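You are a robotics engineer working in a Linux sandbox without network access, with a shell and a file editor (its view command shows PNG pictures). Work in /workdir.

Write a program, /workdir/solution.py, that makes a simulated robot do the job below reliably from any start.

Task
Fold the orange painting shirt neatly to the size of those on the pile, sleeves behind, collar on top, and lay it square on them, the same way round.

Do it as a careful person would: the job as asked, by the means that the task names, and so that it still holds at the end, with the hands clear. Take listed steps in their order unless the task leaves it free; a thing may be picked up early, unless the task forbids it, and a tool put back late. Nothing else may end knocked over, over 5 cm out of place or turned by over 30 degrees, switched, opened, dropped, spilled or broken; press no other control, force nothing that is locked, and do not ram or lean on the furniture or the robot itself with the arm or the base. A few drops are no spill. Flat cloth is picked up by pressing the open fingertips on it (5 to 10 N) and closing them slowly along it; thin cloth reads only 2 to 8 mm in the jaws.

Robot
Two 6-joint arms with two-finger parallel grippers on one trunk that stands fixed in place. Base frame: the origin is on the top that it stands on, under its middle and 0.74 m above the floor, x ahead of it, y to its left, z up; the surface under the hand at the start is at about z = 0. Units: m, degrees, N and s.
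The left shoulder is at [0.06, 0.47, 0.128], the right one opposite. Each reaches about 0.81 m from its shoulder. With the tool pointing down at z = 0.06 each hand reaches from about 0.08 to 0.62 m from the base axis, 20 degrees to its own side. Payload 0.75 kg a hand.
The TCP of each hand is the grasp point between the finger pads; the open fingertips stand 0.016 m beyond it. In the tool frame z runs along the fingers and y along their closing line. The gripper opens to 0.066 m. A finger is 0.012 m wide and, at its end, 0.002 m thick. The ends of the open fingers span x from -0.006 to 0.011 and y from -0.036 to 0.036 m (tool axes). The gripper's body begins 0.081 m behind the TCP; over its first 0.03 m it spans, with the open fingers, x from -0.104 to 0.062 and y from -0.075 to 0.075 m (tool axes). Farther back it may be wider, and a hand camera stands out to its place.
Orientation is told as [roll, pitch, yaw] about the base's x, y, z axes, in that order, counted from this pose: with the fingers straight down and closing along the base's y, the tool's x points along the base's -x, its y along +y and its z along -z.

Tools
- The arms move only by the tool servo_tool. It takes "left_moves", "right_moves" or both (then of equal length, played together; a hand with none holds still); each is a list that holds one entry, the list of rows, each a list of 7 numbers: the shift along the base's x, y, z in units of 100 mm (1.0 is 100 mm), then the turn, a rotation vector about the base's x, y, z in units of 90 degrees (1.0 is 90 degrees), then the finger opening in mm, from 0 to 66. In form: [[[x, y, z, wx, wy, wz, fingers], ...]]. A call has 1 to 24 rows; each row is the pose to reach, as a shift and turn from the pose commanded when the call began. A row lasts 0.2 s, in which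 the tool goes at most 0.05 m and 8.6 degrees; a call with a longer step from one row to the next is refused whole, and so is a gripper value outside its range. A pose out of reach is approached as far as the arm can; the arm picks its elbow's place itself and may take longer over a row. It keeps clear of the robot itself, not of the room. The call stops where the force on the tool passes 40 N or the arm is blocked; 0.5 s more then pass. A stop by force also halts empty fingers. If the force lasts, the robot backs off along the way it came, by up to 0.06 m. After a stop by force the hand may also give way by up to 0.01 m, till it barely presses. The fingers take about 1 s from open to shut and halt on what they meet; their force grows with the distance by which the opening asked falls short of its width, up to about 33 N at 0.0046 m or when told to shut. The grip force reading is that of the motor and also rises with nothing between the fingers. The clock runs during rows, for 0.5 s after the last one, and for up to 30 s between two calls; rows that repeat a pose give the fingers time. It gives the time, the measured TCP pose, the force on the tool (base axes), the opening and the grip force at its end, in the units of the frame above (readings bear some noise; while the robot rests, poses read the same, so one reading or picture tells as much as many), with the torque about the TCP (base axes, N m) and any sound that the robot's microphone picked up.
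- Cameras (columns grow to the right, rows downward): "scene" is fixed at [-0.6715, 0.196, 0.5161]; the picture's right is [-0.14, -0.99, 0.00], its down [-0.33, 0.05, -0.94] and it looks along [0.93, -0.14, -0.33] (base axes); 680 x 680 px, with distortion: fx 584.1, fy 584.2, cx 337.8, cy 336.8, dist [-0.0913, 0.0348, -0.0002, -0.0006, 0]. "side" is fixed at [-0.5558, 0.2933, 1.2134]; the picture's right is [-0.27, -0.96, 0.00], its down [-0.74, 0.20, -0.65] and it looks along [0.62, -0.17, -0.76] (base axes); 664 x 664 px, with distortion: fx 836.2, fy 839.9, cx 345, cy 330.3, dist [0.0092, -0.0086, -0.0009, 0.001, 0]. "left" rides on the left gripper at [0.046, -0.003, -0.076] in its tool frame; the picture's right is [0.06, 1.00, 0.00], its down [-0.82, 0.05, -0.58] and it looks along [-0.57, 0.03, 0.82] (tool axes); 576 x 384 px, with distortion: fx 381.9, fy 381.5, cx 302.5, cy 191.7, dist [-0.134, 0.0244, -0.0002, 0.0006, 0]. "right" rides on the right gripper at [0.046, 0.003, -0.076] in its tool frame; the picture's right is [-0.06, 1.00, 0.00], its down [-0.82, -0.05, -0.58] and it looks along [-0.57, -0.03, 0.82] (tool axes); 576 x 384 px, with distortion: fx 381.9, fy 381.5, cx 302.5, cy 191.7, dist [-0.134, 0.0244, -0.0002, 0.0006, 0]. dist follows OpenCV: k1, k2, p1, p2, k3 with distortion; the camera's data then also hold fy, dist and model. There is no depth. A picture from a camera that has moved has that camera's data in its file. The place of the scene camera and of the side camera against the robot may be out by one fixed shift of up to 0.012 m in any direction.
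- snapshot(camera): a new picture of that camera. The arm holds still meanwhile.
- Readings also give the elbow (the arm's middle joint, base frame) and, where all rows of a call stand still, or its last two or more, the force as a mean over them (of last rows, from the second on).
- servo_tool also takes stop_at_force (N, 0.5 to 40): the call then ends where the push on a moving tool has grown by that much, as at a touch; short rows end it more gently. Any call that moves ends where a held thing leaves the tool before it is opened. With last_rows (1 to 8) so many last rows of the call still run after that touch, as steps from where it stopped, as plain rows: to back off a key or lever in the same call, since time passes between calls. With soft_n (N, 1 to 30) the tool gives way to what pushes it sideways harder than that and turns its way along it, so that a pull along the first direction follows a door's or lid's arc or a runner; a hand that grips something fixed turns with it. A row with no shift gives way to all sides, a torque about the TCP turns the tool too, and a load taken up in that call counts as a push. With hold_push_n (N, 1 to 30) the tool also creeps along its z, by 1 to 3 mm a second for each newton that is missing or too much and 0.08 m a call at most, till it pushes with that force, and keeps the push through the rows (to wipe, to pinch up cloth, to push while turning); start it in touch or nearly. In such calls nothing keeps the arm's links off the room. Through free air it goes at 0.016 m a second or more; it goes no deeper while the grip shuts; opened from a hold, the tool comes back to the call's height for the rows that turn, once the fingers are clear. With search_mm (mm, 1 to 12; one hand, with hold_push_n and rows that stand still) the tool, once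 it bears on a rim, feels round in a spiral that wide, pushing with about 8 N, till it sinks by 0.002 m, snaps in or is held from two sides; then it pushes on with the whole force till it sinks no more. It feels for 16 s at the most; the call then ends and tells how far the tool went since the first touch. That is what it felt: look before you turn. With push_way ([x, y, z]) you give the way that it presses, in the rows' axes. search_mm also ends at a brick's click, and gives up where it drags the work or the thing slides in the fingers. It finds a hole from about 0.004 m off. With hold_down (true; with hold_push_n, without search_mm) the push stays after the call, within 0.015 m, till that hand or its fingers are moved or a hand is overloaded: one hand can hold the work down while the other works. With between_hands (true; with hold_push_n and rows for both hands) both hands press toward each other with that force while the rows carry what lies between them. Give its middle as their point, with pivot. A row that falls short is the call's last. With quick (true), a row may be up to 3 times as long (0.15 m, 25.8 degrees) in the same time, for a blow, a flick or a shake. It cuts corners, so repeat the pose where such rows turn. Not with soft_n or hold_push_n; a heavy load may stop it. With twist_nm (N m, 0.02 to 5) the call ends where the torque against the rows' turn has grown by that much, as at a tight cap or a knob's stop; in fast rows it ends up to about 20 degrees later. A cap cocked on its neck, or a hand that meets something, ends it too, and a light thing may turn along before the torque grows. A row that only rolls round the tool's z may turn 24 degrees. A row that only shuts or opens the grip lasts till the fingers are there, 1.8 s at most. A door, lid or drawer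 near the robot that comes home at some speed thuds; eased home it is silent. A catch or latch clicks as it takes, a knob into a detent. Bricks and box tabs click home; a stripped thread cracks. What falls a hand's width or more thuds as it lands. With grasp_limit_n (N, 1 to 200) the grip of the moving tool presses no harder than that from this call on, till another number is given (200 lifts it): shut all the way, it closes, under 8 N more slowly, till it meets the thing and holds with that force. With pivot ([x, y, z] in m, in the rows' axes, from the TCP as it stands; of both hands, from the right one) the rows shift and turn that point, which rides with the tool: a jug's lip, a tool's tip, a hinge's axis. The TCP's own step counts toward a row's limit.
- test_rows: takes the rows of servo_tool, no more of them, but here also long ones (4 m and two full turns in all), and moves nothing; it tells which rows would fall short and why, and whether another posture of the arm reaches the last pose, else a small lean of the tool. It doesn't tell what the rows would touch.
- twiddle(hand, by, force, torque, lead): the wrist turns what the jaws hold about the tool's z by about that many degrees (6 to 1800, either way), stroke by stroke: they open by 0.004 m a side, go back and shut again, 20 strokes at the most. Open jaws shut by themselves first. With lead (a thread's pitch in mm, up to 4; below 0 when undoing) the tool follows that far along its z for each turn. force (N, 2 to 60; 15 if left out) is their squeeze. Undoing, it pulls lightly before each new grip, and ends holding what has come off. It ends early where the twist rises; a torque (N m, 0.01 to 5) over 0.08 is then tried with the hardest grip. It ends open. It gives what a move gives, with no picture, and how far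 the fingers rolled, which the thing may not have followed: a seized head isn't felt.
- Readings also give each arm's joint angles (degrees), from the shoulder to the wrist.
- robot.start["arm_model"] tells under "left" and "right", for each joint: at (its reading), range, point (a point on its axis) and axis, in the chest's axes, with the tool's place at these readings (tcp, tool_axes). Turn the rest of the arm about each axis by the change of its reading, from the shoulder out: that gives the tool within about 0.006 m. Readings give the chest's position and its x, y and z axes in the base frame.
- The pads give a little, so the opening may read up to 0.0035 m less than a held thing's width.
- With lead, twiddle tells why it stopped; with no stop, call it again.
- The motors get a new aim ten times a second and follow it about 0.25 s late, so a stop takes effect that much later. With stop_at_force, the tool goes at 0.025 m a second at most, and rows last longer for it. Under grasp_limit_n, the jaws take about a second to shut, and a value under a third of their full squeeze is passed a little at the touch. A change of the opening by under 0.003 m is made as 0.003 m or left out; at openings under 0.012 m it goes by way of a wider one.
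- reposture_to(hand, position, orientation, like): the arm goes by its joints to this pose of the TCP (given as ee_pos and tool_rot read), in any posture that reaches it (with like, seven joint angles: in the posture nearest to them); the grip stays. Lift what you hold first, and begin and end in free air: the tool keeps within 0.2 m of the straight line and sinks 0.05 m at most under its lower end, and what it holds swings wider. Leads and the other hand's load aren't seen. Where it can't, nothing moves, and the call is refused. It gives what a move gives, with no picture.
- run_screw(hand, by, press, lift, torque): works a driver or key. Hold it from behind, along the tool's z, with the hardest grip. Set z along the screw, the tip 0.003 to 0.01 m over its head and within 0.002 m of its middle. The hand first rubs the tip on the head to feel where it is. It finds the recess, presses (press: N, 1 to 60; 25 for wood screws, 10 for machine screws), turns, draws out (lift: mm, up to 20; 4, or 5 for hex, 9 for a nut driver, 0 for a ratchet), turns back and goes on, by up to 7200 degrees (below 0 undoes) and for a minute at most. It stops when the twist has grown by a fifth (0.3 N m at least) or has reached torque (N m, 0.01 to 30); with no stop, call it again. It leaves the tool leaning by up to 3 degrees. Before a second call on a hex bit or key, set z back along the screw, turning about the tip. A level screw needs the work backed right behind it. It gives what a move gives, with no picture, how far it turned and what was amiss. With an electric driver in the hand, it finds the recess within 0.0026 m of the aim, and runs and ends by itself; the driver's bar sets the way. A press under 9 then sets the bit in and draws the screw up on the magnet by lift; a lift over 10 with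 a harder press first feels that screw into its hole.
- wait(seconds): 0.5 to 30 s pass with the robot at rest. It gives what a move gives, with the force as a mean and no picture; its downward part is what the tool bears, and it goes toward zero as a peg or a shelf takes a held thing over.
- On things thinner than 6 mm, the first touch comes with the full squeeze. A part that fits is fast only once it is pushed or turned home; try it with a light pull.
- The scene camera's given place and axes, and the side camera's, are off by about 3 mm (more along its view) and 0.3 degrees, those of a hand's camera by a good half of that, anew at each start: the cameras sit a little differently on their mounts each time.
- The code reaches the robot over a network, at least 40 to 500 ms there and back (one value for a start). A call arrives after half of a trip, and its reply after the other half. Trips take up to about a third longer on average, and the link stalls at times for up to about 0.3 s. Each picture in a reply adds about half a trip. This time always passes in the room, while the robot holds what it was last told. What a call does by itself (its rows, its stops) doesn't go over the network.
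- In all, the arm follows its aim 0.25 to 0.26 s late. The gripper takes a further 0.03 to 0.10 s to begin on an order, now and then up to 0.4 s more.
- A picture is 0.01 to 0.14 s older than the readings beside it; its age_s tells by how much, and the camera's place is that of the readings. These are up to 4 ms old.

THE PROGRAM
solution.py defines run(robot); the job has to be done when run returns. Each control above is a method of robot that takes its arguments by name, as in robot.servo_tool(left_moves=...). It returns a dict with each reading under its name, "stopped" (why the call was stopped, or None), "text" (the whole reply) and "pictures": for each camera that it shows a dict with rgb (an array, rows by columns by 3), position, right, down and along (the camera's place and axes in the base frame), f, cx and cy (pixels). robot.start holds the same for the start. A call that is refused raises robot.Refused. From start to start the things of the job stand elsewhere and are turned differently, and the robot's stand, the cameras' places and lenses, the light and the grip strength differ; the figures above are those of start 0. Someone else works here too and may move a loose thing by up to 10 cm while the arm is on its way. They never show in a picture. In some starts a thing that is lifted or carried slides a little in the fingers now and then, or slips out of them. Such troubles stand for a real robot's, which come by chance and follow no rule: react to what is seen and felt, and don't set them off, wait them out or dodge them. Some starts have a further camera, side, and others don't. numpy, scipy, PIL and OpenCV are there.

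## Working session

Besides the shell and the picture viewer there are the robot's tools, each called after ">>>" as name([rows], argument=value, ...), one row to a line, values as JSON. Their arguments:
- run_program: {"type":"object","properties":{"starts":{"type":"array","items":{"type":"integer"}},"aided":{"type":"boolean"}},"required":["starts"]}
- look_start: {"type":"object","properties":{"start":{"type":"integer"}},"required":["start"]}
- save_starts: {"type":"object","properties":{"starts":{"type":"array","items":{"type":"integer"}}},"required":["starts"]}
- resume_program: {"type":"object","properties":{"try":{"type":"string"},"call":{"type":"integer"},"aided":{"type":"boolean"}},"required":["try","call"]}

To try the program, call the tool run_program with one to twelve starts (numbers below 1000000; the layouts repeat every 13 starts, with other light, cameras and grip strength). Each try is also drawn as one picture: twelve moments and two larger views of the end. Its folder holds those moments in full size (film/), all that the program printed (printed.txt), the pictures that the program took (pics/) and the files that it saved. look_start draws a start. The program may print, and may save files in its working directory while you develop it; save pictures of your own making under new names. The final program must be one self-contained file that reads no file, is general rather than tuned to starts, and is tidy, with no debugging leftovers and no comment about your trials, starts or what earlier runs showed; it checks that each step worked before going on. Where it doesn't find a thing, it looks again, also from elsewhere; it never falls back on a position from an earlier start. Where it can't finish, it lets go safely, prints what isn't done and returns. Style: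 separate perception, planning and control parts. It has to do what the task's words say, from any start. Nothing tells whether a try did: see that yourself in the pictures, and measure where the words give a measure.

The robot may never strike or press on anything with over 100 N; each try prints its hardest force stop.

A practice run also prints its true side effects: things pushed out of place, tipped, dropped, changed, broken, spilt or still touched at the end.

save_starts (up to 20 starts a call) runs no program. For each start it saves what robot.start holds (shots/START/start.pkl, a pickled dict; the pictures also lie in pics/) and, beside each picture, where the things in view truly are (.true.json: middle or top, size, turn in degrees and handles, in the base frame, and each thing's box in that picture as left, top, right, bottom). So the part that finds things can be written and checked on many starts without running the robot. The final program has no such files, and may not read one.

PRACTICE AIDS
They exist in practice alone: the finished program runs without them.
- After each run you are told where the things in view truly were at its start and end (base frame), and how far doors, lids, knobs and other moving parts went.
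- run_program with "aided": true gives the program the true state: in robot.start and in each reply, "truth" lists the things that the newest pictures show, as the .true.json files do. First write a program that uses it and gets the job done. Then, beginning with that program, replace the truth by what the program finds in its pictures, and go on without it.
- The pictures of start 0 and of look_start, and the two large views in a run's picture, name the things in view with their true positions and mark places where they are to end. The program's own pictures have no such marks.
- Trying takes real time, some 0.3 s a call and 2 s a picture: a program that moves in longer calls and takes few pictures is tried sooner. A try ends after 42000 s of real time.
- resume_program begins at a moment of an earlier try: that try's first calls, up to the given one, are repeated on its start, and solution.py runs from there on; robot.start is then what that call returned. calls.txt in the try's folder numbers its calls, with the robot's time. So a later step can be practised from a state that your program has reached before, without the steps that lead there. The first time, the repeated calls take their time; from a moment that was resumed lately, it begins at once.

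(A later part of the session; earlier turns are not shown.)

```bash
cd /workdir; cat src/25_moves.py
```

```text
# ======================================================================================
# Planning: spreading the shirt out
# ======================================================================================

HOVER, LOW = 0.075, 0.012
LONGEST_HANG, LAY_SWEEP = 0.51, 0.07
# At an edge, the fingers meet so far inside the cloth. The hand moves in by this share of its opening as they shut,
# so that the inner finger hardly drags the cloth and the outer one sweeps all its layers up.
BITE, SCOOP = 0.02, 1 / 3
SIDE_GRIPS = np.array([CUFF_TOP - [0.002, BITE], HEM_CORNER + [0.018, -BITE]])


class Move:
    """Joint tracks that come down on the first waypoint, pinch there, let go at the last and draw back.

    Outward points from the pinch over the cloth's edge. The fingers begin at the opening and let go by the parting;
    the wipe then brushes the pinched bit flat. Two hands that work close together toe in (radians), which keeps their
    wrists apart, and may tip their load nose up. What they pinch has to be at least of that thickness. The outcome
    outlines where the cloth is to lie afterwards. A move that aims at a hem (a frame) pauses where the hands see it.
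    """

    def __init__(self, room, hands, waypoints, outcome, outward=(0, 0), opening=0.039, parting=0.022, wipe=(0, 0),
                 toe_in=0.0, nose_up=0.0, thickness=0.0017, hem=None):
        def displaced(rows, shift, rise):
            return np.hstack([rows[:, :3] + at_height(shift, rise), rows[:, 3:]])

        first, last = waypoints[0], waypoints[-1]
        approach = trace([displaced(first, (0, 0), HOVER), displaced(first, (0, 0), 0.004)])
        carry = trace([first, displaced(first, (0, 0), LOW), *waypoints[1:]])[1:]
        wiping = [displaced(last, wipe, 0.003)] if np.any(wipe) else []
        self.rows = np.concatenate([approach, carry, trace([last, *wiping, displaced(last, wipe, HOVER)])[1:]])
        self.pinch = self.pause = len(approach) - 1
        self.release = self.pinch + len(carry)
        if hem:
            self.pause = np.nonzero(hem.beyond(self.rows[..., :2]).mean(1) > HEM_VIEW - 0.002)[0][-1]
        self.room, self.hands, self.outcome, self.toe_in, self.hem = room, hands, outcome, toe_in, hem
        self.pitches = nose_up * np.clip((np.arange(len(self.rows)) - self.pinch - 1) / 6, 0, 1)[:, None, None]
        self.opening, self.parting, self.starts, self.ends = 1000 * opening, 1000 * parting, first[:, :2], last[:, :2]
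        self.standoffs, self.thickness = SCOOP * opening * np.broadcast_to(outward, self.starts.shape), thickness
        self.tracks, self.cost = self.plan(0, {hand: PARKED for hand in HANDS if hand not in hands})
        self.cost += sum(16 * (1 + tool_pose(hand, track[self.pinch])[1][2, 2]) for hand, track in self.tracks.items())

    def plan(self, first, now):
        rows = self.rows[first:].copy()
        carried = rows[max(self.pinch + 2 - first, 0):]
        carried[..., 2] = np.maximum(carried[..., 2], self.room.floor(carried[..., :2]))
        slants = self.toe_in * unit((rows[:, ::-1] - rows)[..., :2]) + self.pitches[first:] * heading(rows[..., 3])
        return plan_strokes({hand: Stroke(hand, rows[:, i], self.pinch - first, slants[:, i], self.standoffs[i])
                             for i, hand in enumerate(self.hands)}, self.room, now)

    def aim_at(self, hem):
        """Bend the path after the pause toward where the hem really lies."""
        rows = self.rows[self.pause:]
        shares = np.clip(np.arange(len(rows)) / 3, 0, 1)[:, None]
        rows[..., :2] += shares[..., None] * (hem.to_table(self.hem.to_local(rows[..., :2])) - rows[..., :2])
        rows[..., 3] += shares * (hem.angle - self.hem.angle)
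        rest, _ = self.plan(self.pause, {hand: track[self.pause] for hand, track in self.tracks.items()})
        for hand, track in self.tracks.items():
            track[self.pause:] = rest[hand]
        self.outcome = hem.to_table(self.hem.to_local(self.outcome))


def first_possible(plan, options, most):
    """The plan for the first of the options that the arms can follow, or None."""
    for option in itertools.islice(options, most):
        try:
            return plan(*option)
        except Trouble:
            continue
    return None


def cheapest(plan, options):
    """The plan for that one of the options which suits the arms best."""
    moves = [move for move in (first_possible(plan, [option], 1) for option in options) if move]
    if not moves:
        raise Trouble("the arms cannot follow the path")
    return min(moves, key=lambda move: move.cost)


def awkwardness(hand, tips):
    """Roughly how far (m) places of the fingertips lie outside the hand's easy reach."""
    offset, height = tips[..., :2] - SHOULDER[hand][:2], tips[..., 2]
    radius = norm(offset)
    past_middle = np.clip(0.1 - SIDE[hand] * tips[..., 1], 0, 0.1) / 0.1
    return (np.maximum(np.hypot(radius, height - 0.08) - 0.66, 0) + np.maximum(0.21 + 0.2 * height - radius, 0)
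            + past_middle * np.maximum(0.1 - 0.1 * height - 0.1 * SIDE[hand] * tips[..., 1] - tips[..., 0], 0))


def best_spots(bench, angles, body, marks, visits):
    """Frames on the table, the best first, in which a body of cloth lies free, its marks can be pinched and the
    hands reach the places that they visit; all these are given in the frame."""
    origins = lattice([0.0, -0.14], [0.54, 0.5], 0.02).reshape(-1, 2) * [1, bench.side]
    origins, angles = np.repeat(origins, len(angles), 0), np.tile(angles, len(origins))
    frames = Frame(origins[:, None], angles[:, None])
    inside = [point for point in lattice(body.min(0) + 0.03, body.max(0), 0.06).reshape(-1, 2)
              if cv2.pointPolygonTest(np.float32(body), point, False) > 0]
    body, marks = frames.to_table(np.vstack([around(body, 0.05), inside])), frames.to_table(marks)
    intrusion = np.maximum(0.012 - bench.clearance(body), 0)
    cost = 4 * np.maximum(0.01 - bench.on_table(body), 0).mean(1) + 0.3 * np.maximum(0.1 - norm(body).min(1), 0)
    cost[(bench.on_table(body) < 0).mean(1) > 0.15] = np.inf
    cost += 4 * np.maximum(0.045 - bench.pile.distance(body).min(1), 0)
    cost += 3 * intrusion.max(1) + 20 * intrusion[:, -len(inside):].max(1)
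    cost += (2 * np.maximum(0.025 - bench.on_table(marks), 0) + np.maximum(0.045 - bench.clearance(marks), 0)).sum(1)
    for hand, places in visits.items():
        tips = at_height(frames.to_table(places[:, :2]), places[:, 2])
        cost += awkwardness(hand, tips).sum(1) + 0.1 * ((norm(tips - SHOULDER[hand]) - 0.45) ** 2).mean(1)
        cost += 8 * np.maximum(tips[..., 0].max(1) + 0.045 - bench.walls[1], 0)
        cost += 20 * np.maximum(NEAREST_REACH + 0.012 - norm(tips[..., :2] - SHOULDER[hand][:2]).min(1), 0)
        cost += 20 * np.maximum(MAST_BERTH + 0.02 - norm(tips[..., :2]).min(1), 0)
    while np.isfinite(cost.min()):
        best = np.argmin(cost)
        yield Frame(origins[best], angles[best])
        cost[norm(origins - origins[best]) + 0.2 * np.abs(angles - angles[best]) < 0.05] = np.inf


def laying_path(ends, depths, way, sweep, floor=0.0):
    """Places (moment by hand) that lay hanging cloth down along a way, so that the hands end at these points.

    depths tells how much cloth hangs under each hand; its lower end is first swept along so that it trails.
    """
    depths = np.asarray(depths, float)
    stages = [(-0.03, sweep), (0.02, 0.8 * sweep), (0.4 * depths.min(), 0), (depths.min() - LOW, 0),
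              (depths.max() - LOW, 0)]
    places = [at_height(ends - way * (np.maximum(depths - laid, 0) + lag + 0.008)[:, None],
                        floor + np.maximum(depths - laid, LOW)) for laid, lag in dict.fromkeys(stages)]
    places[0][:, :2] = places[1][:, :2] - 0.02 * way
    return np.array(places + [at_height(ends, floor + LOW)])


def lift_and_lay(starts, yaw, twist, laying, firmness, stages=((0.05, 0.3), (0.35, 0.7), (0.7, 0.95))):
    """Waypoints that lift cloth from the starts, turn it by the twist on the way and follow the laying path.

    The stages tell which shares of the way and of the rise are done together.
    """
    tops = laying[0]
    middle, arms = starts.mean(0), (starts - starts.mean(0))[:, :2]
    waypoints = [waypoint(starts, yaw, 3)]
    for travel, rise in stages:
        tilt = rise * (tops[:, 2] - tops[:, 2].mean())
        spread = np.sqrt(np.maximum(norm(arms) ** 2 - tilt ** 2, 0))[:, None] * heading(bearing(arms) + travel * twist)
        centre = middle + np.array([travel, travel, rise]) * (tops.mean(0) - middle)
        waypoints.append(waypoint(centre + at_height(spread, tilt), yaw + travel * twist, firmness))
    return waypoints + [waypoint(places, yaw + twist, firmness) for places in laying]


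def plan_one_handed_lay(bench, room, hand, grip, inward, floor=0.0):
    """One hand lifts the shirt at a grip and lays it down at full length, with that end toward the pile (inward) or
    away from it. The stacker cannot reach so far, and only brings it over."""
    length = LONGEST_HANG if hand == bench.folder else LONGEST_HANG / 2
    body = box([0.02 - length, -0.08], [0, 0.08])
    laying = laying_path(np.zeros((1, 2)), [length], np.array([1.0, 0]), 0.05, floor=0.008)
    visits = {OTHER[hand]: np.array([[0 if inward else 0.08 - length, 0, 0]]), hand: laying[[0, 2, -1], 0]}
    angles = bench.side * np.radians(np.arange(70, 111, 10) - 180 * inward)
    spot = next(best_spots(bench, angles, body, np.array([[0, 0], [0.03 - length, 0]]), visits), None)
    if spot is None:
        raise Trouble("there is no room for the shirt")
    waypoints = lift_and_lay(at_height(grip.origin[None], floor + 0.004), grip.angle, 0,
                             at_height(spot.to_table(laying[..., :2]), laying[..., 2]), 0)
    waypoints[0][:, 4] = 0.5
    return Move(room, [hand], waypoints, spot.to_table(body), opening=0.036, parting=0.04)


def plan_drawing_out(bench, room, sight, corners, inward):
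    """Lay the shirt out by the first of these corners that a hand reaches."""
    return first_possible(lambda hand, corner: plan_one_handed_lay(bench, room, hand, sight.grip_at(corner), inward),
                          itertools.product((bench.folder, bench.stacker), corners[:4]), 8)


def plan_clearing(bench, room):
    """Take the shirt off the pile."""
    grip = Frame(bench.pile.frame.to_table([0.02, 0]), bench.pile.frame.angle)
    return plan_one_handed_lay(bench, room, bench.stacker, grip, False, bench.pile.height + 0.01)


def plan_two_handed_lay(bench, room, starts, ends, body, way, angles, marks, gather=0.0, outward=(0, 0)):
    """Folder and stacker lift the cloth at the starts and lay it down where there is room.

    Their ends, the body of the cloth, the way of laying it and the marks that are to be pinched next are given in the
    cloth's frame. As it sinks, the folder draws nearer to the stacker by the gather.
    """
    hands = [bench.folder, bench.stacker]
    laying = laying_path(ends, ends @ way - (body @ way).min(), way, LAY_SWEEP)
    laying[:, 0, 0] += gather * np.clip((laying[:, 0, 2] - LOW) / 0.2, 0, 1)
    visits = {hand: np.vstack([laying[[0, 2, -1], i], at_height(marks[i], 0)]) for i, hand in enumerate(hands)}
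    yaw = bearing(starts[0] - starts[1])

    def plan(spot):
        places = at_height(spot.to_table(laying[..., :2]), laying[..., 2])
        before, after = wrap(np.array([yaw, bearing(places[-1, 0] - places[-1, 1])]) - bench.side * np.pi / 2)
        waypoints = lift_and_lay(at_height(starts, 0), yaw, after - before, places, 0.12)
        return Move(room, hands, waypoints, spot.to_table(body), outward, parting=0.026, wipe=0.02 * spot.turned(way))

    return first_possible(plan, zip(best_spots(bench, angles, body, np.vstack(marks), visits)), 6)


def within_reach(bench, grips):
    """Whether the folder can take the first of two points while the stacker takes the second."""
    strain = max(awkwardness(hand, at_height(grip, 0)) for hand, grip in zip((bench.folder, bench.stacker), grips))
    return strain < 0.1 and bench.side * unit(grips[0] - grips[1])[1] > -0.35 and bench.on_table(grips).min() > 0.012


def plan_stretching(bench, room, sight, head):
    """Both hands lift a drawn-out shirt by its head and its tail, so that it falls open, and lay it down: away
    from the robot where the table is deep enough for that, else toward it."""
    tails = sight.ranked_corners(lambda corners: norm(corners - head))
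    heads = sight.ranked_corners(lambda corners: norm(corners - tails[0]) - 0.5 * norm(corners - head))
    options = [np.array([sight.grip_at(end).origin for end in (heads[0], tail)]) for tail in tails[:2]]
    options = [grips[np.argsort(-bench.side * grips[:, 1])] for grips in options if norm(grips[0] - grips[1]) > 0.33]
    sense, gather = (-1, 0.0) if bench.front > 0.52 else (1, 0.52 - bench.front)
    way = np.array([0, sense * bench.side])

    def plan(grips):
        span = min(norm(grips[0] - grips[1]) + 0.02, 0.48)
        ends = np.array([[min(span, 0.48 - gather), 0], [0, 0]])
        body = np.vstack([ends + [[0.02, 0], [-0.02, 0]], [0.14, 0] - 0.32 * way, [span - 0.14, 0] - 0.24 * way])
        return plan_two_handed_lay(bench, room, grips, ends, body, way,
                                   bench.side * np.radians(90 + sense * np.arange(-7.5, 31, 7.5)),
                                   [body[[2]], ends[[1]] - 0.02 * way], span - ends[0, 0])

    return next(filter(None, (plan(grips) for grips in options if within_reach(bench, grips))), None)


def side_grips(sight, lie, sign):
    """About where to pinch the sleeve and the hem corner of one side of a spread shirt."""
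    def place(pattern_point):
        return lie.place(np.asarray(pattern_point) * [1, sign])

    grips = place(SIDE_GRIPS)
    for i, (corner, outward) in enumerate(((CUFF_TOP, [0, 1]), (HEM_CORNER, [-1, 1]))):
        expected = place(corner)
        if min(sight.bench.on_table(expected), sight.bench.clearance(expected)) > 0.006:
            found = sight.corner_near(expected, unit(place(corner + outward) - expected))
            grip = grips[i] + found - expected
            grips[i] = grip if read_map(sight.depth, grip) > 0.005 else sight.grip_at(found).origin
    return grips


def plan_spreading(bench, room, sight, bite, grips, sign, tuck=0.0):
    """Both hands lift the shirt by the sleeve and the hem corner of one side and lay it flat toward the robot,
    with its collar away from the pile. The tuck tells how far short of its end the sleeve is taken."""
    outward = sign * across(unit(grips[0] - grips[1]))
    bites = np.array([sight.bite(grip, outward, bite) for grip in grips])
    if not within_reach(bench, bites):
        return None
    held = SIDE_GRIPS - np.outer(np.maximum((grips - bites) @ outward + [tuck, 0], 0), [0, 1])
    slack = max(norm(held[0] - held[1]) - norm(bites[0] - bites[1]) - 0.04, 0)
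    ends = (held + [[0.018, -0.006], [0.018 + slack, -0.006]]) * [1, bench.side]
    marks = [CUFF_TOP * [[1, 0.95], [1, -0.95]], HEM_CORNER * [[1, 0.95], [1, 0.4], [1, -0.4], [1, -0.9]]]
    return plan_two_handed_lay(bench, room, bites, ends, PATTERN, np.array([0, bench.side]),
                               bench.side * np.radians(np.arange(70, 131, 5)), marks, outward=outward)


class Unfolding:
    """Chooses the moves that work a crumpled shirt open.

    Whatever the shirt hangs by, a corner of it comes lowest. Hung by that corner in turn and then stretched between
    both ends, it falls open so far that a sleeve and the hem corner of the same side show. By these it is laid flat.
    Taken by its near side it is laid again as it was; taken by its far side it is turned over, which also undoes a
    pleat at the shoulders. If none of this helps, its body is twisted and is hung out by a sleeve.
    """

    def __init__(self, bench, room, seed):
        self.bench, self.room = bench, room
        self.chance = np.random.default_rng(seed)
        self.stage, self.released, self.lays = "opened", np.zeros((0, 2)), []

    def needs_turning(self, sight, lie):
        lack, (stations, lanes) = lie.lack(sight), np.abs(PATTERN_RIM.T)
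        at_collar, at_hem = lack[(stations > 0.3) & (lanes < 0.11)].max(), lack[stations < 0.1].max()
        return sight.shows_print() or (at_hem < 0.02 and (0.015 < at_collar < 0.028 or self.stage == "laid again"))

    def spreading_offers(self, sight, bite, lie, flanks):
        bench, room = self.bench, self.room
        if lie.misfit(sight) < 0.022 and sight.share() > 0.8:
            near = np.sign(lie.frame.ahead[1])
            for sign in (-near, near) if self.needs_turning(sight, lie) else (near, -near):
                grips = side_grips(sight, lie, sign)
                tuck = SIDE_GRIPS[0, 1] - sign * lie.in_pattern(grips[0])[1]
                yield ("laid again" if sign == near else "laid",
                       plan_spreading(bench, room, sight, bite, grips, sign, tuck * (tuck > 0.025)))
        for flank in flanks:
            if flank.doubt < flanks[0].doubt + 0.006:
                grips = np.array([sight.grip_at(corner).origin for corner in (flank.cuff, flank.hem)])
                yield "laid", plan_spreading(bench, room, sight, bite, grips, flank.sign)

    def offers(self, sight, bite, lie):
        """Moves (or None where one is out of reach) with the stages that they lead to, the most promising first."""
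        bench, room, hung = self.bench, self.room, self.stage.startswith("hung")
        most_doubt = 0.028 if hung else 0.04 if sight.share() < 0.42 else 0.0485
        flanks = [flank for flank in find_flanks(sight)[:3] if flank.doubt < most_doubt]
        twisted = self.lays[-2:] == ["laid again"] * 2 and not self.needs_turning(sight, lie)
        if len(self.lays) < 5 + 3 * is_flat(sight, lie, 0.007) and not twisted:
            yield from self.spreading_offers(sight, bite, lie, flanks)
        else:
            yield "hung by a corner", plan_drawing_out(bench, room, sight, [flank.cuff for flank in flanks], False)
        if flanks:
            yield "hung by a corner", plan_drawing_out(bench, room, sight, [flanks[0].hem], True)
        if self.stage == "hung by a corner":
            yield "opened", plan_stretching(bench, room, sight, self.released[0])
        if hung:
            tails = sight.ranked_corners(lambda corners: norm(corners - self.released[0]))
            inward = bench.side * (self.released[0] - tails[0])[1] > 0
            yield "hung by a corner", plan_drawing_out(bench, room, sight, tails, inward)
        ajar = sight.share() > 0.45
        yield ("hung by a corner" if ajar else "hung",
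               plan_drawing_out(bench, room, sight, sight.ranked_corners(self.freshness), ajar))

    def freshness(self, corners):
        """How far corners stick out; those just let go of count less, lest the same pleats be pinched again."""
        stale = (norm(corners[:, None] - self.released) < 0.07).any(1)
        return norm(corners - corners.mean(0)) - stale + self.chance.uniform(0, 0.05 * len(self.released), len(corners))

    def choose(self, sight, bite, lie, skip):
        """The best offer after skipping so many, as far as there are any."""
        possible = ((stage, move) for stage, move in self.offers(sight, bite, lie) if move)
        return [(self.stage, None), *itertools.islice(possible, skip + 1)][-1]

    def note(self, stage, move):
        self.stage, self.released = stage, move.ends
        self.lays = self.lays + [stage] if stage.startswith("laid") else []
```

```bash
cd /workdir; cat src/27_folds.py
```

```text
# ======================================================================================
# Planning: folding the shirt and stacking it
# ======================================================================================

WIPE = 0.03
TOE_IN = 0.2
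CORNER_INSET = 0.024
# Several layers are pinched this much farther in than one: at the shoulders, and at the sides of the folded shirt.
SHOULDER_BITE, PACKET_BITE = 0.01, 0.016
# How far from its shoulder a hand can pinch with its fingers upright, lay cloth down and carry it.
PINCH_REACH, LAY_REACH, CARRY_REACH = 0.62, 0.77, 0.775
# The lower half slides on by this much while the upper one is laid on it.
HEM_SLIDE = 0.022
NOSE_UP = 0.4
# The shoulders are pinched this far beside the middle of the collar.
SHOULDER_LANE = 0.068


def side_fold(lie, sign, width):
    """The line about which one side is folded in. The strip tapers, so that its hem end hides under the chest."""
    ends = lie.place((np.array([[0, -0.007], [0.42, -0.003]]) + [0, width / 2 + FOLD_LOSS]) * [1, sign])
    return Frame(ends.mean(0), bearing(ends[1] - ends[0]) + sign * np.pi / 2)


def plan_side_fold(bench, room, sight, bite, lie, sign, fold):
    """Both hands carry a sleeve and a hem corner over a fold line, low enough to leave the rest of the cloth lying."""
    grips = np.array([sight.bite(grip, fold.ahead, bite) for grip in side_grips(sight, lie, sign)])
    reach, landing = fold.beyond(grips) - [0.004, 0.001], np.array([0.018, 0.014])
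    arc = ((0, 0, 0, 3), (0.5, 0.5, 0.014, 1), (1, 0.8, 0.012, 1), (1.5, 0.5, landing + 0.004, 1), (2, 0, landing, 3))
    waypoints = [waypoint(at_height(grips - (travel * reach)[:, None] * fold.ahead, rise * reach + lift),
                          fold.angle + np.pi / 2, firmness) for travel, rise, lift, firmness in arc]
    outcome = np.where(fold.beyond(lie.place(PATTERN))[:, None] > 0, fold.origin, lie.place(PATTERN))
    return Move(room, [bench.folder, bench.stacker], waypoints, outcome, fold.ahead, wipe=-WIPE * fold.ahead)


def plan_lengthwise(room, frame, stages, outward, wipe, outcome, **manner):
    """Both hands pinch an end of the cloth side by side and go through stages: their two places in the frame, a shift
    along it and a height."""
    firmness = np.r_[3, np.ones(len(stages) - 2), 3]
    waypoints = [waypoint(at_height(frame.to_table(places + [shift, 0]), height), frame.angle + np.pi / 2, firm)
                 for (places, shift, height), firm in zip(stages, firmness)]
    toe_in = TOE_IN + 3 * max(0.13 - np.ptp(stages[0][0][:, 1]), 0)
    return cheapest(lambda *hands: Move(room, hands, waypoints, frame.to_table(outcome), outward * frame.ahead,
                                        wipe=wipe * frame.ahead, toe_in=toe_in, **manner), (HANDS, HANDS[::-1]))


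def stations_within(hand, strip, lanes, reach):
    """The stations of the strip at which a hand has one of the lanes within this reach."""
    stations = np.arange(-0.4, 0.7, 0.002)
    spans = norm(strip.places(stations[:, None], lanes) - SHOULDER[hand][:2]).min(1)
    return stations[spans <= max(reach, spans.min())]


def shoulder_grips(oblong, bite):
    """Where to pinch the shoulders beside the collar, and how far the collar's tips reach beyond that."""
    lanes = oblong.collar_lane + SHOULDER_LANE * np.array([1, -1])
    edges = np.maximum(oblong.limits(lanes)[1], oblong.tips[:, 0] - 0.016)
    grips = np.column_stack([edges - bite - SHOULDER_BITE, lanes])
    return grips, oblong.length - grips[:, 0].mean()


def closing_stages(pile, places, lead, hem):
    """The stages that bring the collar, which leads the hands so far, over a hem at that station and lay it down."""
    end = hem - HEM_SLIDE - (2 * (pile.length - 0.003) - BOTH_HALVES - lead)
    return [(places, hem + HEM_VIEW, 0.128), (places, end + 0.07, 0.118), (places, end, 0.02)]


def plan_towing(bench, room, strip, bite):
    """Draw the strip by its hem, over the pile if need be, until both hands can reach its collar."""
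    lanes = strip.lanes(0.02, CORNER_INSET)
    grips = np.column_stack([strip.limits(lanes)[0] + bite, lanes])
    tow = np.clip(strip.length - 0.008 - stations_within(bench.stacker, strip, lanes, PINCH_REACH).max(),
                  0.05, -stations_within(bench.folder, strip, lanes, LAY_REACH).min())
    landing = bench.pile.height + 0.026 if bench.pile.distance(strip.places(-tow, lanes)).min() < 0.06 else LOW
    stages = [(grips, 0, 0), (grips, 0.01, 0.08), (grips, 0.03 - tow, 0.09), (grips, -tow, landing)]
    return plan_lengthwise(room, strip.frame, stages, -1, -0.02, strip.corners() - [tow, 0])


def plan_half_fold(bench, room, strip, bite):
    """Draw the strip off the pile by its shoulders, then fold them over its hem, which brings the chest on top."""
    grips, lead = shoulder_grips(strip, bite)
    abreast, lanes = grips - [grips[:, 0].mean(), 0], grips[:, 1]
    stations = np.arange(-0.1, strip.length, 0.002)
    crowded = bench.pile.distance(strip.places(stations[:, None], np.linspace(-0.07, 0.07, 5))).min(1) < 0.03
    clear, trail = stations[crowded].max(initial=stations[0]) + 0.105, BOTH_HALVES - 0.032 - lead

    def plan(reach):
        farthest = stations_within(bench.stacker, strip, lanes, reach).max()
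        # Lifting the shoulders higher draws the strip on as well, where the reach runs out.
        gain = np.clip(clear + trail - farthest, 0, 0.055)
        turn_back, height = min(clear + trail - gain, farthest), 0.12 + 1.4 * gain
        hem = turn_back + gain - trail
        stages = [(grips, 0, 0), (grips, 0.044, 0.06), *[(abreast, turn_back, height)] * 2,
                  *closing_stages(bench.pile, abreast * [-1, 1], lead, hem)]
        outcome = box([hem - 0.085, -strip.width / 2], [hem + 0.15, strip.width / 2])
        return plan_lengthwise(room, strip.frame, stages, 1, -WIPE, outcome, opening=bite + 0.024,
                               hem=Frame(strip.places(hem, 0), strip.frame.angle))

    return first_possible(plan, zip(CARRY_REACH - np.arange(0, 0.08, 0.02)), 4)


def can_refold(packet):
    """Whether the fingers can take the folded shirt's shoulders without its hem or the pile."""
    return packet.gap > 0.008 and 2 * packet.length - BOTH_HALVES > 0.04


def plan_refolding(bench, room, packet, bite):
    """Peel the upper half of the folded shirt back by its shoulders and lay it down again, true and to length."""
    hem = Frame(packet.places(BOTH_HALVES - packet.length, -packet.skew / 2), packet.frame.angle + np.pi)
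    grips, lead = shoulder_grips(packet, bite)
    grips = hem.to_local(packet.frame.to_table(grips))
    abreast = np.outer(packet.strip_lane + SHOULDER_LANE * np.array([-1, 1]), [0, 1])
    stages = [(grips, 0, 0), (grips, 0.085, 0.118), *closing_stages(bench.pile, abreast, lead, 0)]
    outcome = hem.to_local(packet.frame.to_table(packet.corners()))
    return plan_lengthwise(room, hem, stages, -1, -WIPE, outcome, opening=bite + 0.024, hem=hem)


def place_on_pile(pile, packet):
    """The frame in which the folded shirt lies square on the pile."""
    return Frame(pile.frame.to_table([(pile.length - packet.length) / 2 - pile.tail, 0]), pile.frame.angle)


def plan_carrying(bench, room, packet, bite):
    """Both hands take the folded shirt by its sides and lay it on the pile, rear end first. They end by sinking
    straight down, so that the drooping collar is not pushed along."""
    source, target = packet.frame, place_on_pile(bench.pile, packet)
    signs = np.sign(bench.side * target.ahead[0]) * np.array([1, -1])
    held = packet.handles[(signs > 0).astype(int)] - np.outer(signs, [0, bite + PACKET_BITE]) - [2 * (bite - BITE), 0]
    grips, ends = source.to_table(held), target.to_table(held)
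    curve = held[0, 0] * np.array([[1.07, 1.25], [0.88, 0.94], [0.47, 0.7], [0.23, 0.5], [0.07, 0.31], [0, 0.125]])
    laying = np.array([at_height(ends - lag * target.ahead, bench.pile.height + rise) for lag, rise in curve])
    before, after = wrap(bearing(np.array([grips[0] - grips[1], ends[0] - ends[1]])) - bench.side * np.pi / 2)
    waypoints = lift_and_lay(at_height(grips, 0.004), source.angle, after - before, laying, 0.5,
                             ((0.05, 0.4), (0.15, 0.9), (0.45, 1), (0.75, 1)))

    def plan(wipe, toe_in):
        return Move(room, [bench.folder, bench.stacker], waypoints, target.to_table(packet.corners()),
                    np.outer(signs, across(source.ahead)), opening=0.06, parting=0.026, toe_in=toe_in, nose_up=NOSE_UP,
                    wipe=wipe * np.outer(signs, across(target.ahead)), thickness=0.0055)

    return first_possible(lambda wipe: cheapest(plan, [(wipe, TOE_IN), (wipe, 2 * TOE_IN)]), zip((0.025, 0.012, 0)), 3)
```

```bash
cd /workdir; cat src/00_geometry.py src/30_control.py
```

```text
"""Spread out a crumpled T-shirt, fold it like those on the pile and lay it on them."""
import contextlib
import copy
import itertools

import cv2
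import numpy as np
from scipy import ndimage
from scipy.optimize import least_squares
from scipy.spatial import cKDTree
from scipy.spatial.transform import Rotation

# ======================================================================================
# Geometry: the arms and the cameras (metres and radians, base frame)
# ======================================================================================

HANDS = ("left", "right")
OTHER = {"left": "right", "right": "left"}
SIDE = {"left": 1.0, "right": -1.0}
SHOULDER = {hand: np.array([0.06, 0.47 * SIDE[hand], 0.1279]) for hand in HANDS}
UPPER_ARM, FOREARM, TOOL_LENGTH = 0.30594, 0.3, 0.1998
ELBOW_CRANK = np.radians(11.31)
# The wrist is kept bent one way, so that no path crosses its singular, straight posture.
JOINT_MIN = np.radians([-60, -98, 22, -160, 12, -167])
JOINT_MAX = np.radians([150, 67, 168, 160, 121, 167])
TOOL_DOWN = np.diag([-1.0, 1.0, -1.0])
FINGERTIP = 0.016
MAST_FOOT, ARM_FOOT = 0.052, 0.108
# Fingertips on the table keep this far from the axes of the mast and of their own arm's foot.
MAST_BERTH, NEAREST_REACH = 0.095, 0.168
# Balls (x, y, z, radius in the tool frame) that cover the gripper; the first two go with the fingers.
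GRIPPER_BALLS = np.array([
    [0, 0.003, -0.026, 0.028], [0, -0.003, -0.026, 0.028], [0, 0.05, -0.097, 0.028], [0, -0.05, -0.097, 0.028],
    [-0.078, 0, -0.11, 0.038], [0.044, 0, -0.088, 0.022], [0, 0, -0.14, 0.042], [0, 0, -0.2, 0.042]])
BALL_RADII = np.r_[GRIPPER_BALLS[:, 3], 0.035, 0.035, 0.035, 0.05]
OPEN_HAND_RADII = np.r_[0.047, 0.047, BALL_RADII[2:]]
UP = np.array([0.0, 0.0, 1.0])


class Trouble(Exception):
    """A step could not be done."""


def norm(v):
    return np.linalg.norm(v, axis=-1)


def unit(v):
    return v / np.maximum(norm(v), 1e-9)[..., None]


def heading(angle):
    return np.stack([np.cos(angle), np.sin(angle)], -1)


def bearing(v):
    return np.arctan2(v[..., 1], v[..., 0])


def across(v):
    """The plane vector turned a quarter to the left."""
    return np.stack([-v[..., 1], v[..., 0]], -1)


def wrap(angle, period=2 * np.pi):
    return (angle + period / 2) % period - period / 2


def at_height(xy, z):
    x, y, z = np.broadcast_arrays(np.asarray(xy)[..., 0], np.asarray(xy)[..., 1], z)
    return np.stack([x, y, z], -1).astype(float)


class Frame:
    """A place and a heading on the table, or an array of such."""

    def __init__(self, origin, angle):
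        self.origin, self.angle = np.asarray(origin, float), np.asarray(angle, float)
        self.ahead = heading(self.angle)

    def turned(self, local):
        local = np.asarray(local, float)
        return local[..., :1] * self.ahead + local[..., 1:] * across(self.ahead)

    def to_table(self, local):
        return self.origin + self.turned(local)

    def to_local(self, xy):
        x, y = np.moveaxis(xy - self.origin, -1, 0)
        cos, sin = np.moveaxis(self.ahead, -1, 0)
        return np.stack([x * cos + y * sin, y * cos - x * sin], -1)

    def beyond(self, xy):
        """How far points lie ahead of the line that runs across the heading."""
        return self.to_local(xy)[..., 0]

    def mirror(self, xy):
        return xy - 2 * self.beyond(xy)[..., None] * self.ahead


def turn(axis, angle):
    """Rotation matrices about a coordinate axis (0, 1 or 2)."""
    angle = np.asarray(angle, float)
    i, j = (axis + 1) % 3, (axis + 2) % 3
    matrix = np.zeros(angle.shape + (3, 3))
    matrix[..., axis, axis] = 1
    matrix[..., i, i] = matrix[..., j, j] = np.cos(angle)
    matrix[..., j, i] = np.sin(angle)
    matrix[..., i, j] = -np.sin(angle)
    return matrix


def turn_between(start, end):
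    return Rotation.from_matrix(end @ np.swapaxes(start, -1, -2)).as_rotvec()


def arm_chain(hand, q):
    """Elbow, TCP and tool axes at the joint angles q."""
    sense = -SIDE[hand]
    swing = turn(2, sense * q[..., 0])
    elbow = SHOULDER[hand] + UPPER_ARM * (swing @ turn(1, q[..., 1] + ELBOW_CRANK))[..., 2]
    forearm = swing @ turn(1, q[..., 1] + q[..., 2])
    axes = forearm @ turn(2, sense * q[..., 3]) @ turn(1, q[..., 4]) @ turn(2, sense * q[..., 5])
    return elbow, elbow + FOREARM * forearm[..., 2] + TOOL_LENGTH * axes[..., 2], axes


def tool_pose(hand, q):
    return arm_chain(hand, q)[1:]


def joints_for(hand, tcp, axes):
    """Joint angles for tool poses, and whether the arm can take them."""
    sense = -SIDE[hand]
    wrist = tcp - TOOL_LENGTH * axes[..., 2] - SHOULDER[hand]
    span = np.maximum(norm(wrist), 1e-3)
    bend = np.arccos(np.clip((span ** 2 - UPPER_ARM ** 2 - FOREARM ** 2) / (2 * UPPER_ARM * FOREARM), -1, 1))
    rise = np.arccos(np.clip((span ** 2 + UPPER_ARM ** 2 - FOREARM ** 2) / (2 * UPPER_ARM * span), -1, 1))
    upper = np.arctan2(norm(wrist[..., :2]), wrist[..., 2]) - rise
    swing = bearing(wrist)
    rest = np.swapaxes(turn(2, swing) @ turn(1, upper + bend), -1, -2) @ axes
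    q = np.stack([sense * swing, upper - ELBOW_CRANK, bend + ELBOW_CRANK,
                  sense * np.arctan2(rest[..., 1, 2], rest[..., 0, 2]),
                  np.arccos(np.clip(rest[..., 2, 2], -1, 1)),
                  sense * np.arctan2(rest[..., 2, 1], -rest[..., 2, 0])], -1)
    return q, np.all((q > JOINT_MIN) & (q < JOINT_MAX), -1)


def tool_axes(yaw, lean):
    """Fingers that close level, across the heading yaw, and point down, tilted toward it by lean."""
    return turn(2, yaw) @ turn(1, np.pi - np.asarray(lean))


def arm_balls(hand, q, opening=0.0):
    """Centres of the balls that cover the gripper and the forearm."""
    elbow, tcp, axes = arm_chain(hand, q)
    gripper = tcp[..., None, :] + GRIPPER_BALLS[:, :3] @ np.swapaxes(axes, -1, -2)
    gripper[..., :2, :] += np.multiply.outer(opening, [[0.5], [-0.5]]) * axes[..., None, :, 1]
    wrist = gripper[..., -1:, :]
    forearm = wrist + (elbow[..., None, :] - wrist) * np.array([0.22, 0.45, 0.7, 1.0])[:, None]
    return np.concatenate([gripper, forearm], -2)


def gap_between_arms(left_q, right_q):
    left, right = arm_balls("left", left_q), arm_balls("right", right_q)
    gaps = norm(left[..., :, None, :] - right[..., None, :, :]) - OPEN_HAND_RADII[:, None] - OPEN_HAND_RADII
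    return gaps.min((-1, -2))


class View:
    """A picture from the camera on a hand whose joints read so, with the camera's place and lens."""

    def __init__(self, picture, hand, joints):
        self.rgb = np.ascontiguousarray(picture["rgb"], np.uint8)
        self.position = np.asarray(picture["position"], float)
        self.axes = np.column_stack([picture["right"], picture["down"], picture["along"]])
        self.focal = np.array([picture["f"], picture.get("fy", picture["f"])])
        self.centre = np.array([picture["cx"], picture["cy"]])
        self.distortion = np.asarray(picture.get("dist", np.zeros(5)), float)
        tcp, axes = tool_pose(hand, joints)
        self.hand, self.joints = hand, joints
        self.mount = axes.T @ (self.position - tcp), axes.T @ self.axes

    def correct(self, errors):
        """Move the camera to where it is with these errors of six joints and of its mount's turn."""
        tcp, axes = tool_pose(self.hand, self.joints + errors[:6])
        self.position = tcp + axes @ self.mount[0]
        self.axes = axes @ cv2.Rodrigues(errors[6:9].copy())[0] @ self.mount[1]

    def project(self, points):
        local = (points - self.position) @ self.axes
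        depth = np.maximum(local[..., 2], 1e-3)
        x, y = local[..., 0] / depth, local[..., 1] / depth
        k1, k2, p1, p2, k3 = self.distortion
        r2 = x * x + y * y
        gain = 1 + r2 * (k1 + r2 * (k2 + r2 * k3))
        bent = np.stack([x * gain + 2 * p1 * x * y + p2 * (r2 + 2 * x * x),
                         y * gain + 2 * p2 * x * y + p1 * (r2 + 2 * y * y)], -1)
        return np.where((r2 < 1.6)[..., None], bent * self.focal + self.centre, -1e4)

    def sample(self, points, image=None):
        """The picture (or an image of its size) at a grid of points; black where they are out of view."""
        pixels = self.project(points).astype(np.float32)
        return cv2.remap(self.rgb if image is None else image, pixels, None, cv2.INTER_LINEAR)


# ======================================================================================
# Control: moving the arms, pinching and letting go
# ======================================================================================

OPEN = 66.0
JOINT_FRICTION = np.radians([0.1, 0.42, 0.42, 0.15, 0.15, 0.1])
# Sag of each joint by the lever of the elbow, of the wrist and of the tool (radians per metre).
JOINT_SAG = np.radians([[0, 0, 0], [1.22, 1.63, 1.5], [0, 1.55, 0.6], [0, 0, 2.4], [0, 0, 1.5], [0, 0, 0]])


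def sag(hand, q):
    """How far the soft joints give under the arm's weight."""
    def heights(q):
        elbow, tcp, axes = arm_chain(hand, q)
        tool = TOOL_LENGTH * axes[..., 2, 2]
        return np.stack([elbow[..., 2], tcp[..., 2] - tool, tool], -1)

    levers = (heights(q[..., None, :] + 1e-4 * np.eye(6)) - heights(q)[..., None, :]) / 1e-4
    return -(JOINT_SAG * levers).sum(-1)


class Arms:
    """Both arms, driven by true joint angles: reading errors, sag and friction are made up for here."""

    def __init__(self, robot):
        self.robot = robot
        self.reply = robot.start
        self.room = Room()
        self.errors = {hand: np.zeros(9) for hand in HANDS}
        self.opening = {hand: OPEN for hand in HANDS}
        self.balance = {hand: WhiteBalance() for hand in HANDS}
        self.posture, self.order, self.drift = {}, {}, {}
        for hand in HANDS:
            self.catch_up(hand)

    def read_joints(self, hand):
        axes = Rotation.from_euler("xyz", self.reply[f"{hand}_tool_rot"], degrees=True).as_matrix() @ TOOL_DOWN
        return joints_for(hand, np.array(self.reply[f"{hand}_ee_pos"]), axes)[0]

    def catch_up(self, hand, sagged=True):
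        """Take the arm's aim from its readings, as at the start or after a call that was cut short."""
        q = self.read_joints(hand)
        self.posture[hand] = q + self.errors[hand][:6]
        self.order[hand] = tool_pose(hand, q - sagged * sag(hand, q))
        self.drift[hand] = np.zeros(6)

    def set_errors(self, errors):
        for hand in HANDS:
            self.posture[hand] = self.posture[hand] + (errors[hand] - self.errors[hand])[:6]
        self.errors = errors

    def tip(self, hand, measured=False):
        """The lower edge of the fingertips, as aimed at or as measured."""
        q = self.read_joints(hand) + self.errors[hand][:6] if measured else self.posture[hand]
        tcp, axes = tool_pose(hand, q)
        return tcp - tcp_at(np.zeros(3), axes)

    def holds(self, hand, thickness=0.0007):
        return self.opening[hand] == 0 and self.reply[f"{hand}_grip_width"] > thickness

    def view(self, hand):
        view = View(self.robot.snapshot(camera=hand)["pictures"][hand], hand, self.read_joints(hand))
        view.correct(self.errors[hand])
        self.balance[hand].apply(view)
        return view

    def orders_for(self, hand, track):
        """The poses to ask for so that the arm truly follows the track."""
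        aims, before = [], self.posture[hand]
        for q in track:
            self.drift[hand] = np.clip(self.drift[hand] + (q - before) / np.radians(0.6), -1, 1)
            aims.append(q + JOINT_FRICTION * self.drift[hand])
            before = q
        return tool_pose(hand, np.array(aims) - sag(hand, track) - self.errors[hand][:6])

    def play(self, tracks, openings=None, quick=False):
        """Follow tracks of joint angles, a row each; rows that are too long for one step are split."""
        count = len(next(iter(tracks.values())))
        tracks = {hand: np.vstack([self.posture[hand], track]) for hand, track in tracks.items()}
        longest, widest = (0.135, np.radians(23.5)) if quick else (0.0425, np.radians(7.2))
        parts = np.ones(count)
        for hand, track in tracks.items():
            tcp, axes = tool_pose(hand, track)
            parts = np.max([parts, norm(np.diff(tcp, axis=0)) / longest,
                            norm(turn_between(axes[:-1], axes[1:])) / widest], 0)
        times = np.concatenate([i + np.arange(1, n + 1) / n for i, n in enumerate(np.ceil(parts).astype(int))])
        grips = {hand: np.broadcast_to((openings or {}).get(hand, self.opening[hand]), count) for hand in tracks}
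        for chunk in np.array_split(times, np.ceil(len(times) / 24)):
            self.send({hand: np.stack([np.interp(chunk, np.arange(count + 1), joint) for joint in track.T], -1)
                       for hand, track in tracks.items()},
                      {hand: grips[hand][np.ceil(chunk - 1e-9).astype(int) - 1] for hand in tracks}, quick)

    def send(self, tracks, openings, quick):
        moves = {}
        for hand, track in tracks.items():
            tcp, axes = self.orders_for(hand, track)
            origin, origin_axes = self.order[hand]
            steps = norm(np.diff(np.vstack([origin, tcp]), axis=0))
            turns = norm(turn_between(np.concatenate([[origin_axes], axes[:-1]]), axes))
            quick = bool(quick or steps.max() > 0.0498 or turns.max() > np.radians(8.5))
            moves[f"{hand}_moves"] = [np.column_stack(
                [10 * (tcp - origin), turn_between(origin_axes, axes) / (np.pi / 2), openings[hand]]).tolist()]
            self.posture[hand], self.order[hand] = track[-1], (tcp[-1], axes[-1])
            self.opening[hand] = float(openings[hand][-1])
        self.servo(list(tracks), **moves, **({"quick": True} if quick else {}))
        if any(self.opening[hand] == 0 and not self.holds(hand) for hand in tracks):
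            raise Trouble("the cloth slipped out of the fingers")

    def servo(self, hands, **arguments):
        try:
            self.reply = self.robot.servo_tool(**arguments)
            astray = any(norm(self.tip(hand, True) - self.tip(hand)) > 0.035 for hand in hands)
            fault = self.reply["stopped"] or ((astray or "out of reach" in self.reply["text"]) and "it fell short")
        except self.robot.Refused as refusal:
            fault = str(refusal)
        if fault:
            self.room.caution = min(self.room.caution + 0.005, 0.015) * (fault == "it fell short")
            for hand in hands:
                self.catch_up(hand)
                width = min(1000 * self.reply[f"{hand}_grip_width"], OPEN)
                self.opening[hand] = width if width > 15 else 0.0
            raise Trouble(f"a move was cut short ({fault})")

    def go(self, postures, openings=None):
        """Move through free air."""
        fixed = [hand for hand in HANDS if self.opening[hand] == 0 and hand not in postures]
        rows = free_route(self.posture, {**self.posture, **postures}, self.room, fixed)
        moving = [hand for hand in HANDS if hand in postures or np.abs(rows[hand] - self.posture[hand]).max() > 1e-6]
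        self.play({hand: np.vstack([rows[hand], rows[hand][-1]]) for hand in moving}, openings, quick=True)

    def take_up(self, postures, opening=OPEN):
        """Go to these postures with empty hands; an arm that has none is parked."""
        goal = {hand: np.r_[PARKED[:5], self.posture[hand][5]] for hand in HANDS}
        goal = {hand: q for hand, q in goal.items()
                if np.abs(q - self.posture[hand]).max() > 1e-3 or self.opening[hand] != OPEN}
        if goal or postures:
            self.go({**goal, **postures}, {hand: opening if hand in postures else OPEN for hand in HANDS})

    def anchor(self, hand):
        """Tell the robot the hand's order outright, since presses and stops shift it by amounts known only roughly."""
        tcp, axes = self.order[hand]
        try:
            self.reply = self.robot.reposture_to(
                hand=hand, position=tcp.tolist(), like=self.reply[f"{hand}_joint angles"],
                orientation=Rotation.from_matrix(axes @ TOOL_DOWN).as_euler("xyz", degrees=True).tolist())
        except self.robot.Refused:
            self.catch_up(hand)

    def approach(self, move):
        """Set the open fingers down where a move begins."""
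        self.take_up({hand: track[0] for hand, track in move.tracks.items()}, move.opening)
        for hand in move.hands:
            self.anchor(hand)
        self.follow(move, np.r_[1:move.pinch + 1], move.opening)

    def press(self, move, push, shares):
        """Press the fingertips on the cloth with this force (N) while they shut, row by row, by these shares."""
        starts = {hand: self.tip(hand, True) for hand in move.hands}
        sweeps = {hand: at_height(spot - self.tip(hand)[:2], 0) for hand, spot in zip(move.hands, move.starts)}
        moves = {f"{hand}_moves": [[[*(10 * share * sweep).tolist(), 0, 0, 0, (1 - share) * move.opening]
                                    for share in shares]] for hand, sweep in sweeps.items()}
        self.opening.update(dict.fromkeys(move.hands, 0.0))
        self.servo(move.hands, **moves, hold_push_n=push, push_way=[0, 0, -1])
        for hand, sweep in sweeps.items():
            tcp, axes = self.order[hand]
            self.order[hand] = tcp + sweep + ((self.tip(hand, True) - starts[hand])[2] - 0.001) * UP, axes
            tcp, axes = tool_pose(hand, self.posture[hand])
            self.posture[hand] = joints_for(hand, tcp + sweep, axes)[0]

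    def pinch(self, move, push):
        """Shut the fingers slowly on the cloth; if they are stopped on the way, they go on from there."""
        for shares in ([0] * 7 + [0.16, 0.32, 0.48, 0.64, 1], [1, 1]):
            with contextlib.suppress(Trouble):
                return self.press(move, push, shares)
            for hand in move.hands:
                self.catch_up(hand, sagged=not self.reply["stopped"])

    def follow(self, move, rows, openings):
        self.play({hand: track[rows] for hand, track in move.tracks.items()}, dict.fromkeys(move.hands, openings))

    def back_out(self, move):
        """Undo a pinch and draw back."""
        self.follow(move, np.r_[move.pinch, move.pinch, move.pinch:-1:-1], move.opening)

    def finish(self, move):
        """Carry the cloth on from the move's pause, let go and draw back."""
        rows = np.r_[move.pause + 1:move.release + 1, move.release, move.release:len(move.rows)]
        self.follow(move, rows, np.where(np.arange(len(rows)) <= move.release - move.pause, 0, move.parting))

    def lead(self, hand, places):
        """Move one hand's fingertips on from where they are, through these places."""
        stroke = Stroke(hand, trace([waypoint(np.array([place]), 0, 0) for place in [self.tip(hand), *places]])[:, 0])
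        tracks, _ = plan_strokes({hand: stroke}, self.room, self.posture)
        self.play({hand: tracks[hand][1:]})

    def open(self, hands, opening):
        self.play({hand: self.posture[hand][None] for hand in hands}, dict.fromkeys(hands, opening))

    def drop(self, hand):
        """Open a hand where it stands, whatever else has failed."""
        self.opening[hand] = OPEN
        with contextlib.suppress(Trouble):
            self.servo([hand], **{f"{hand}_moves": [[[0, 0, 0, 0, 0, 0, OPEN]]]})
```

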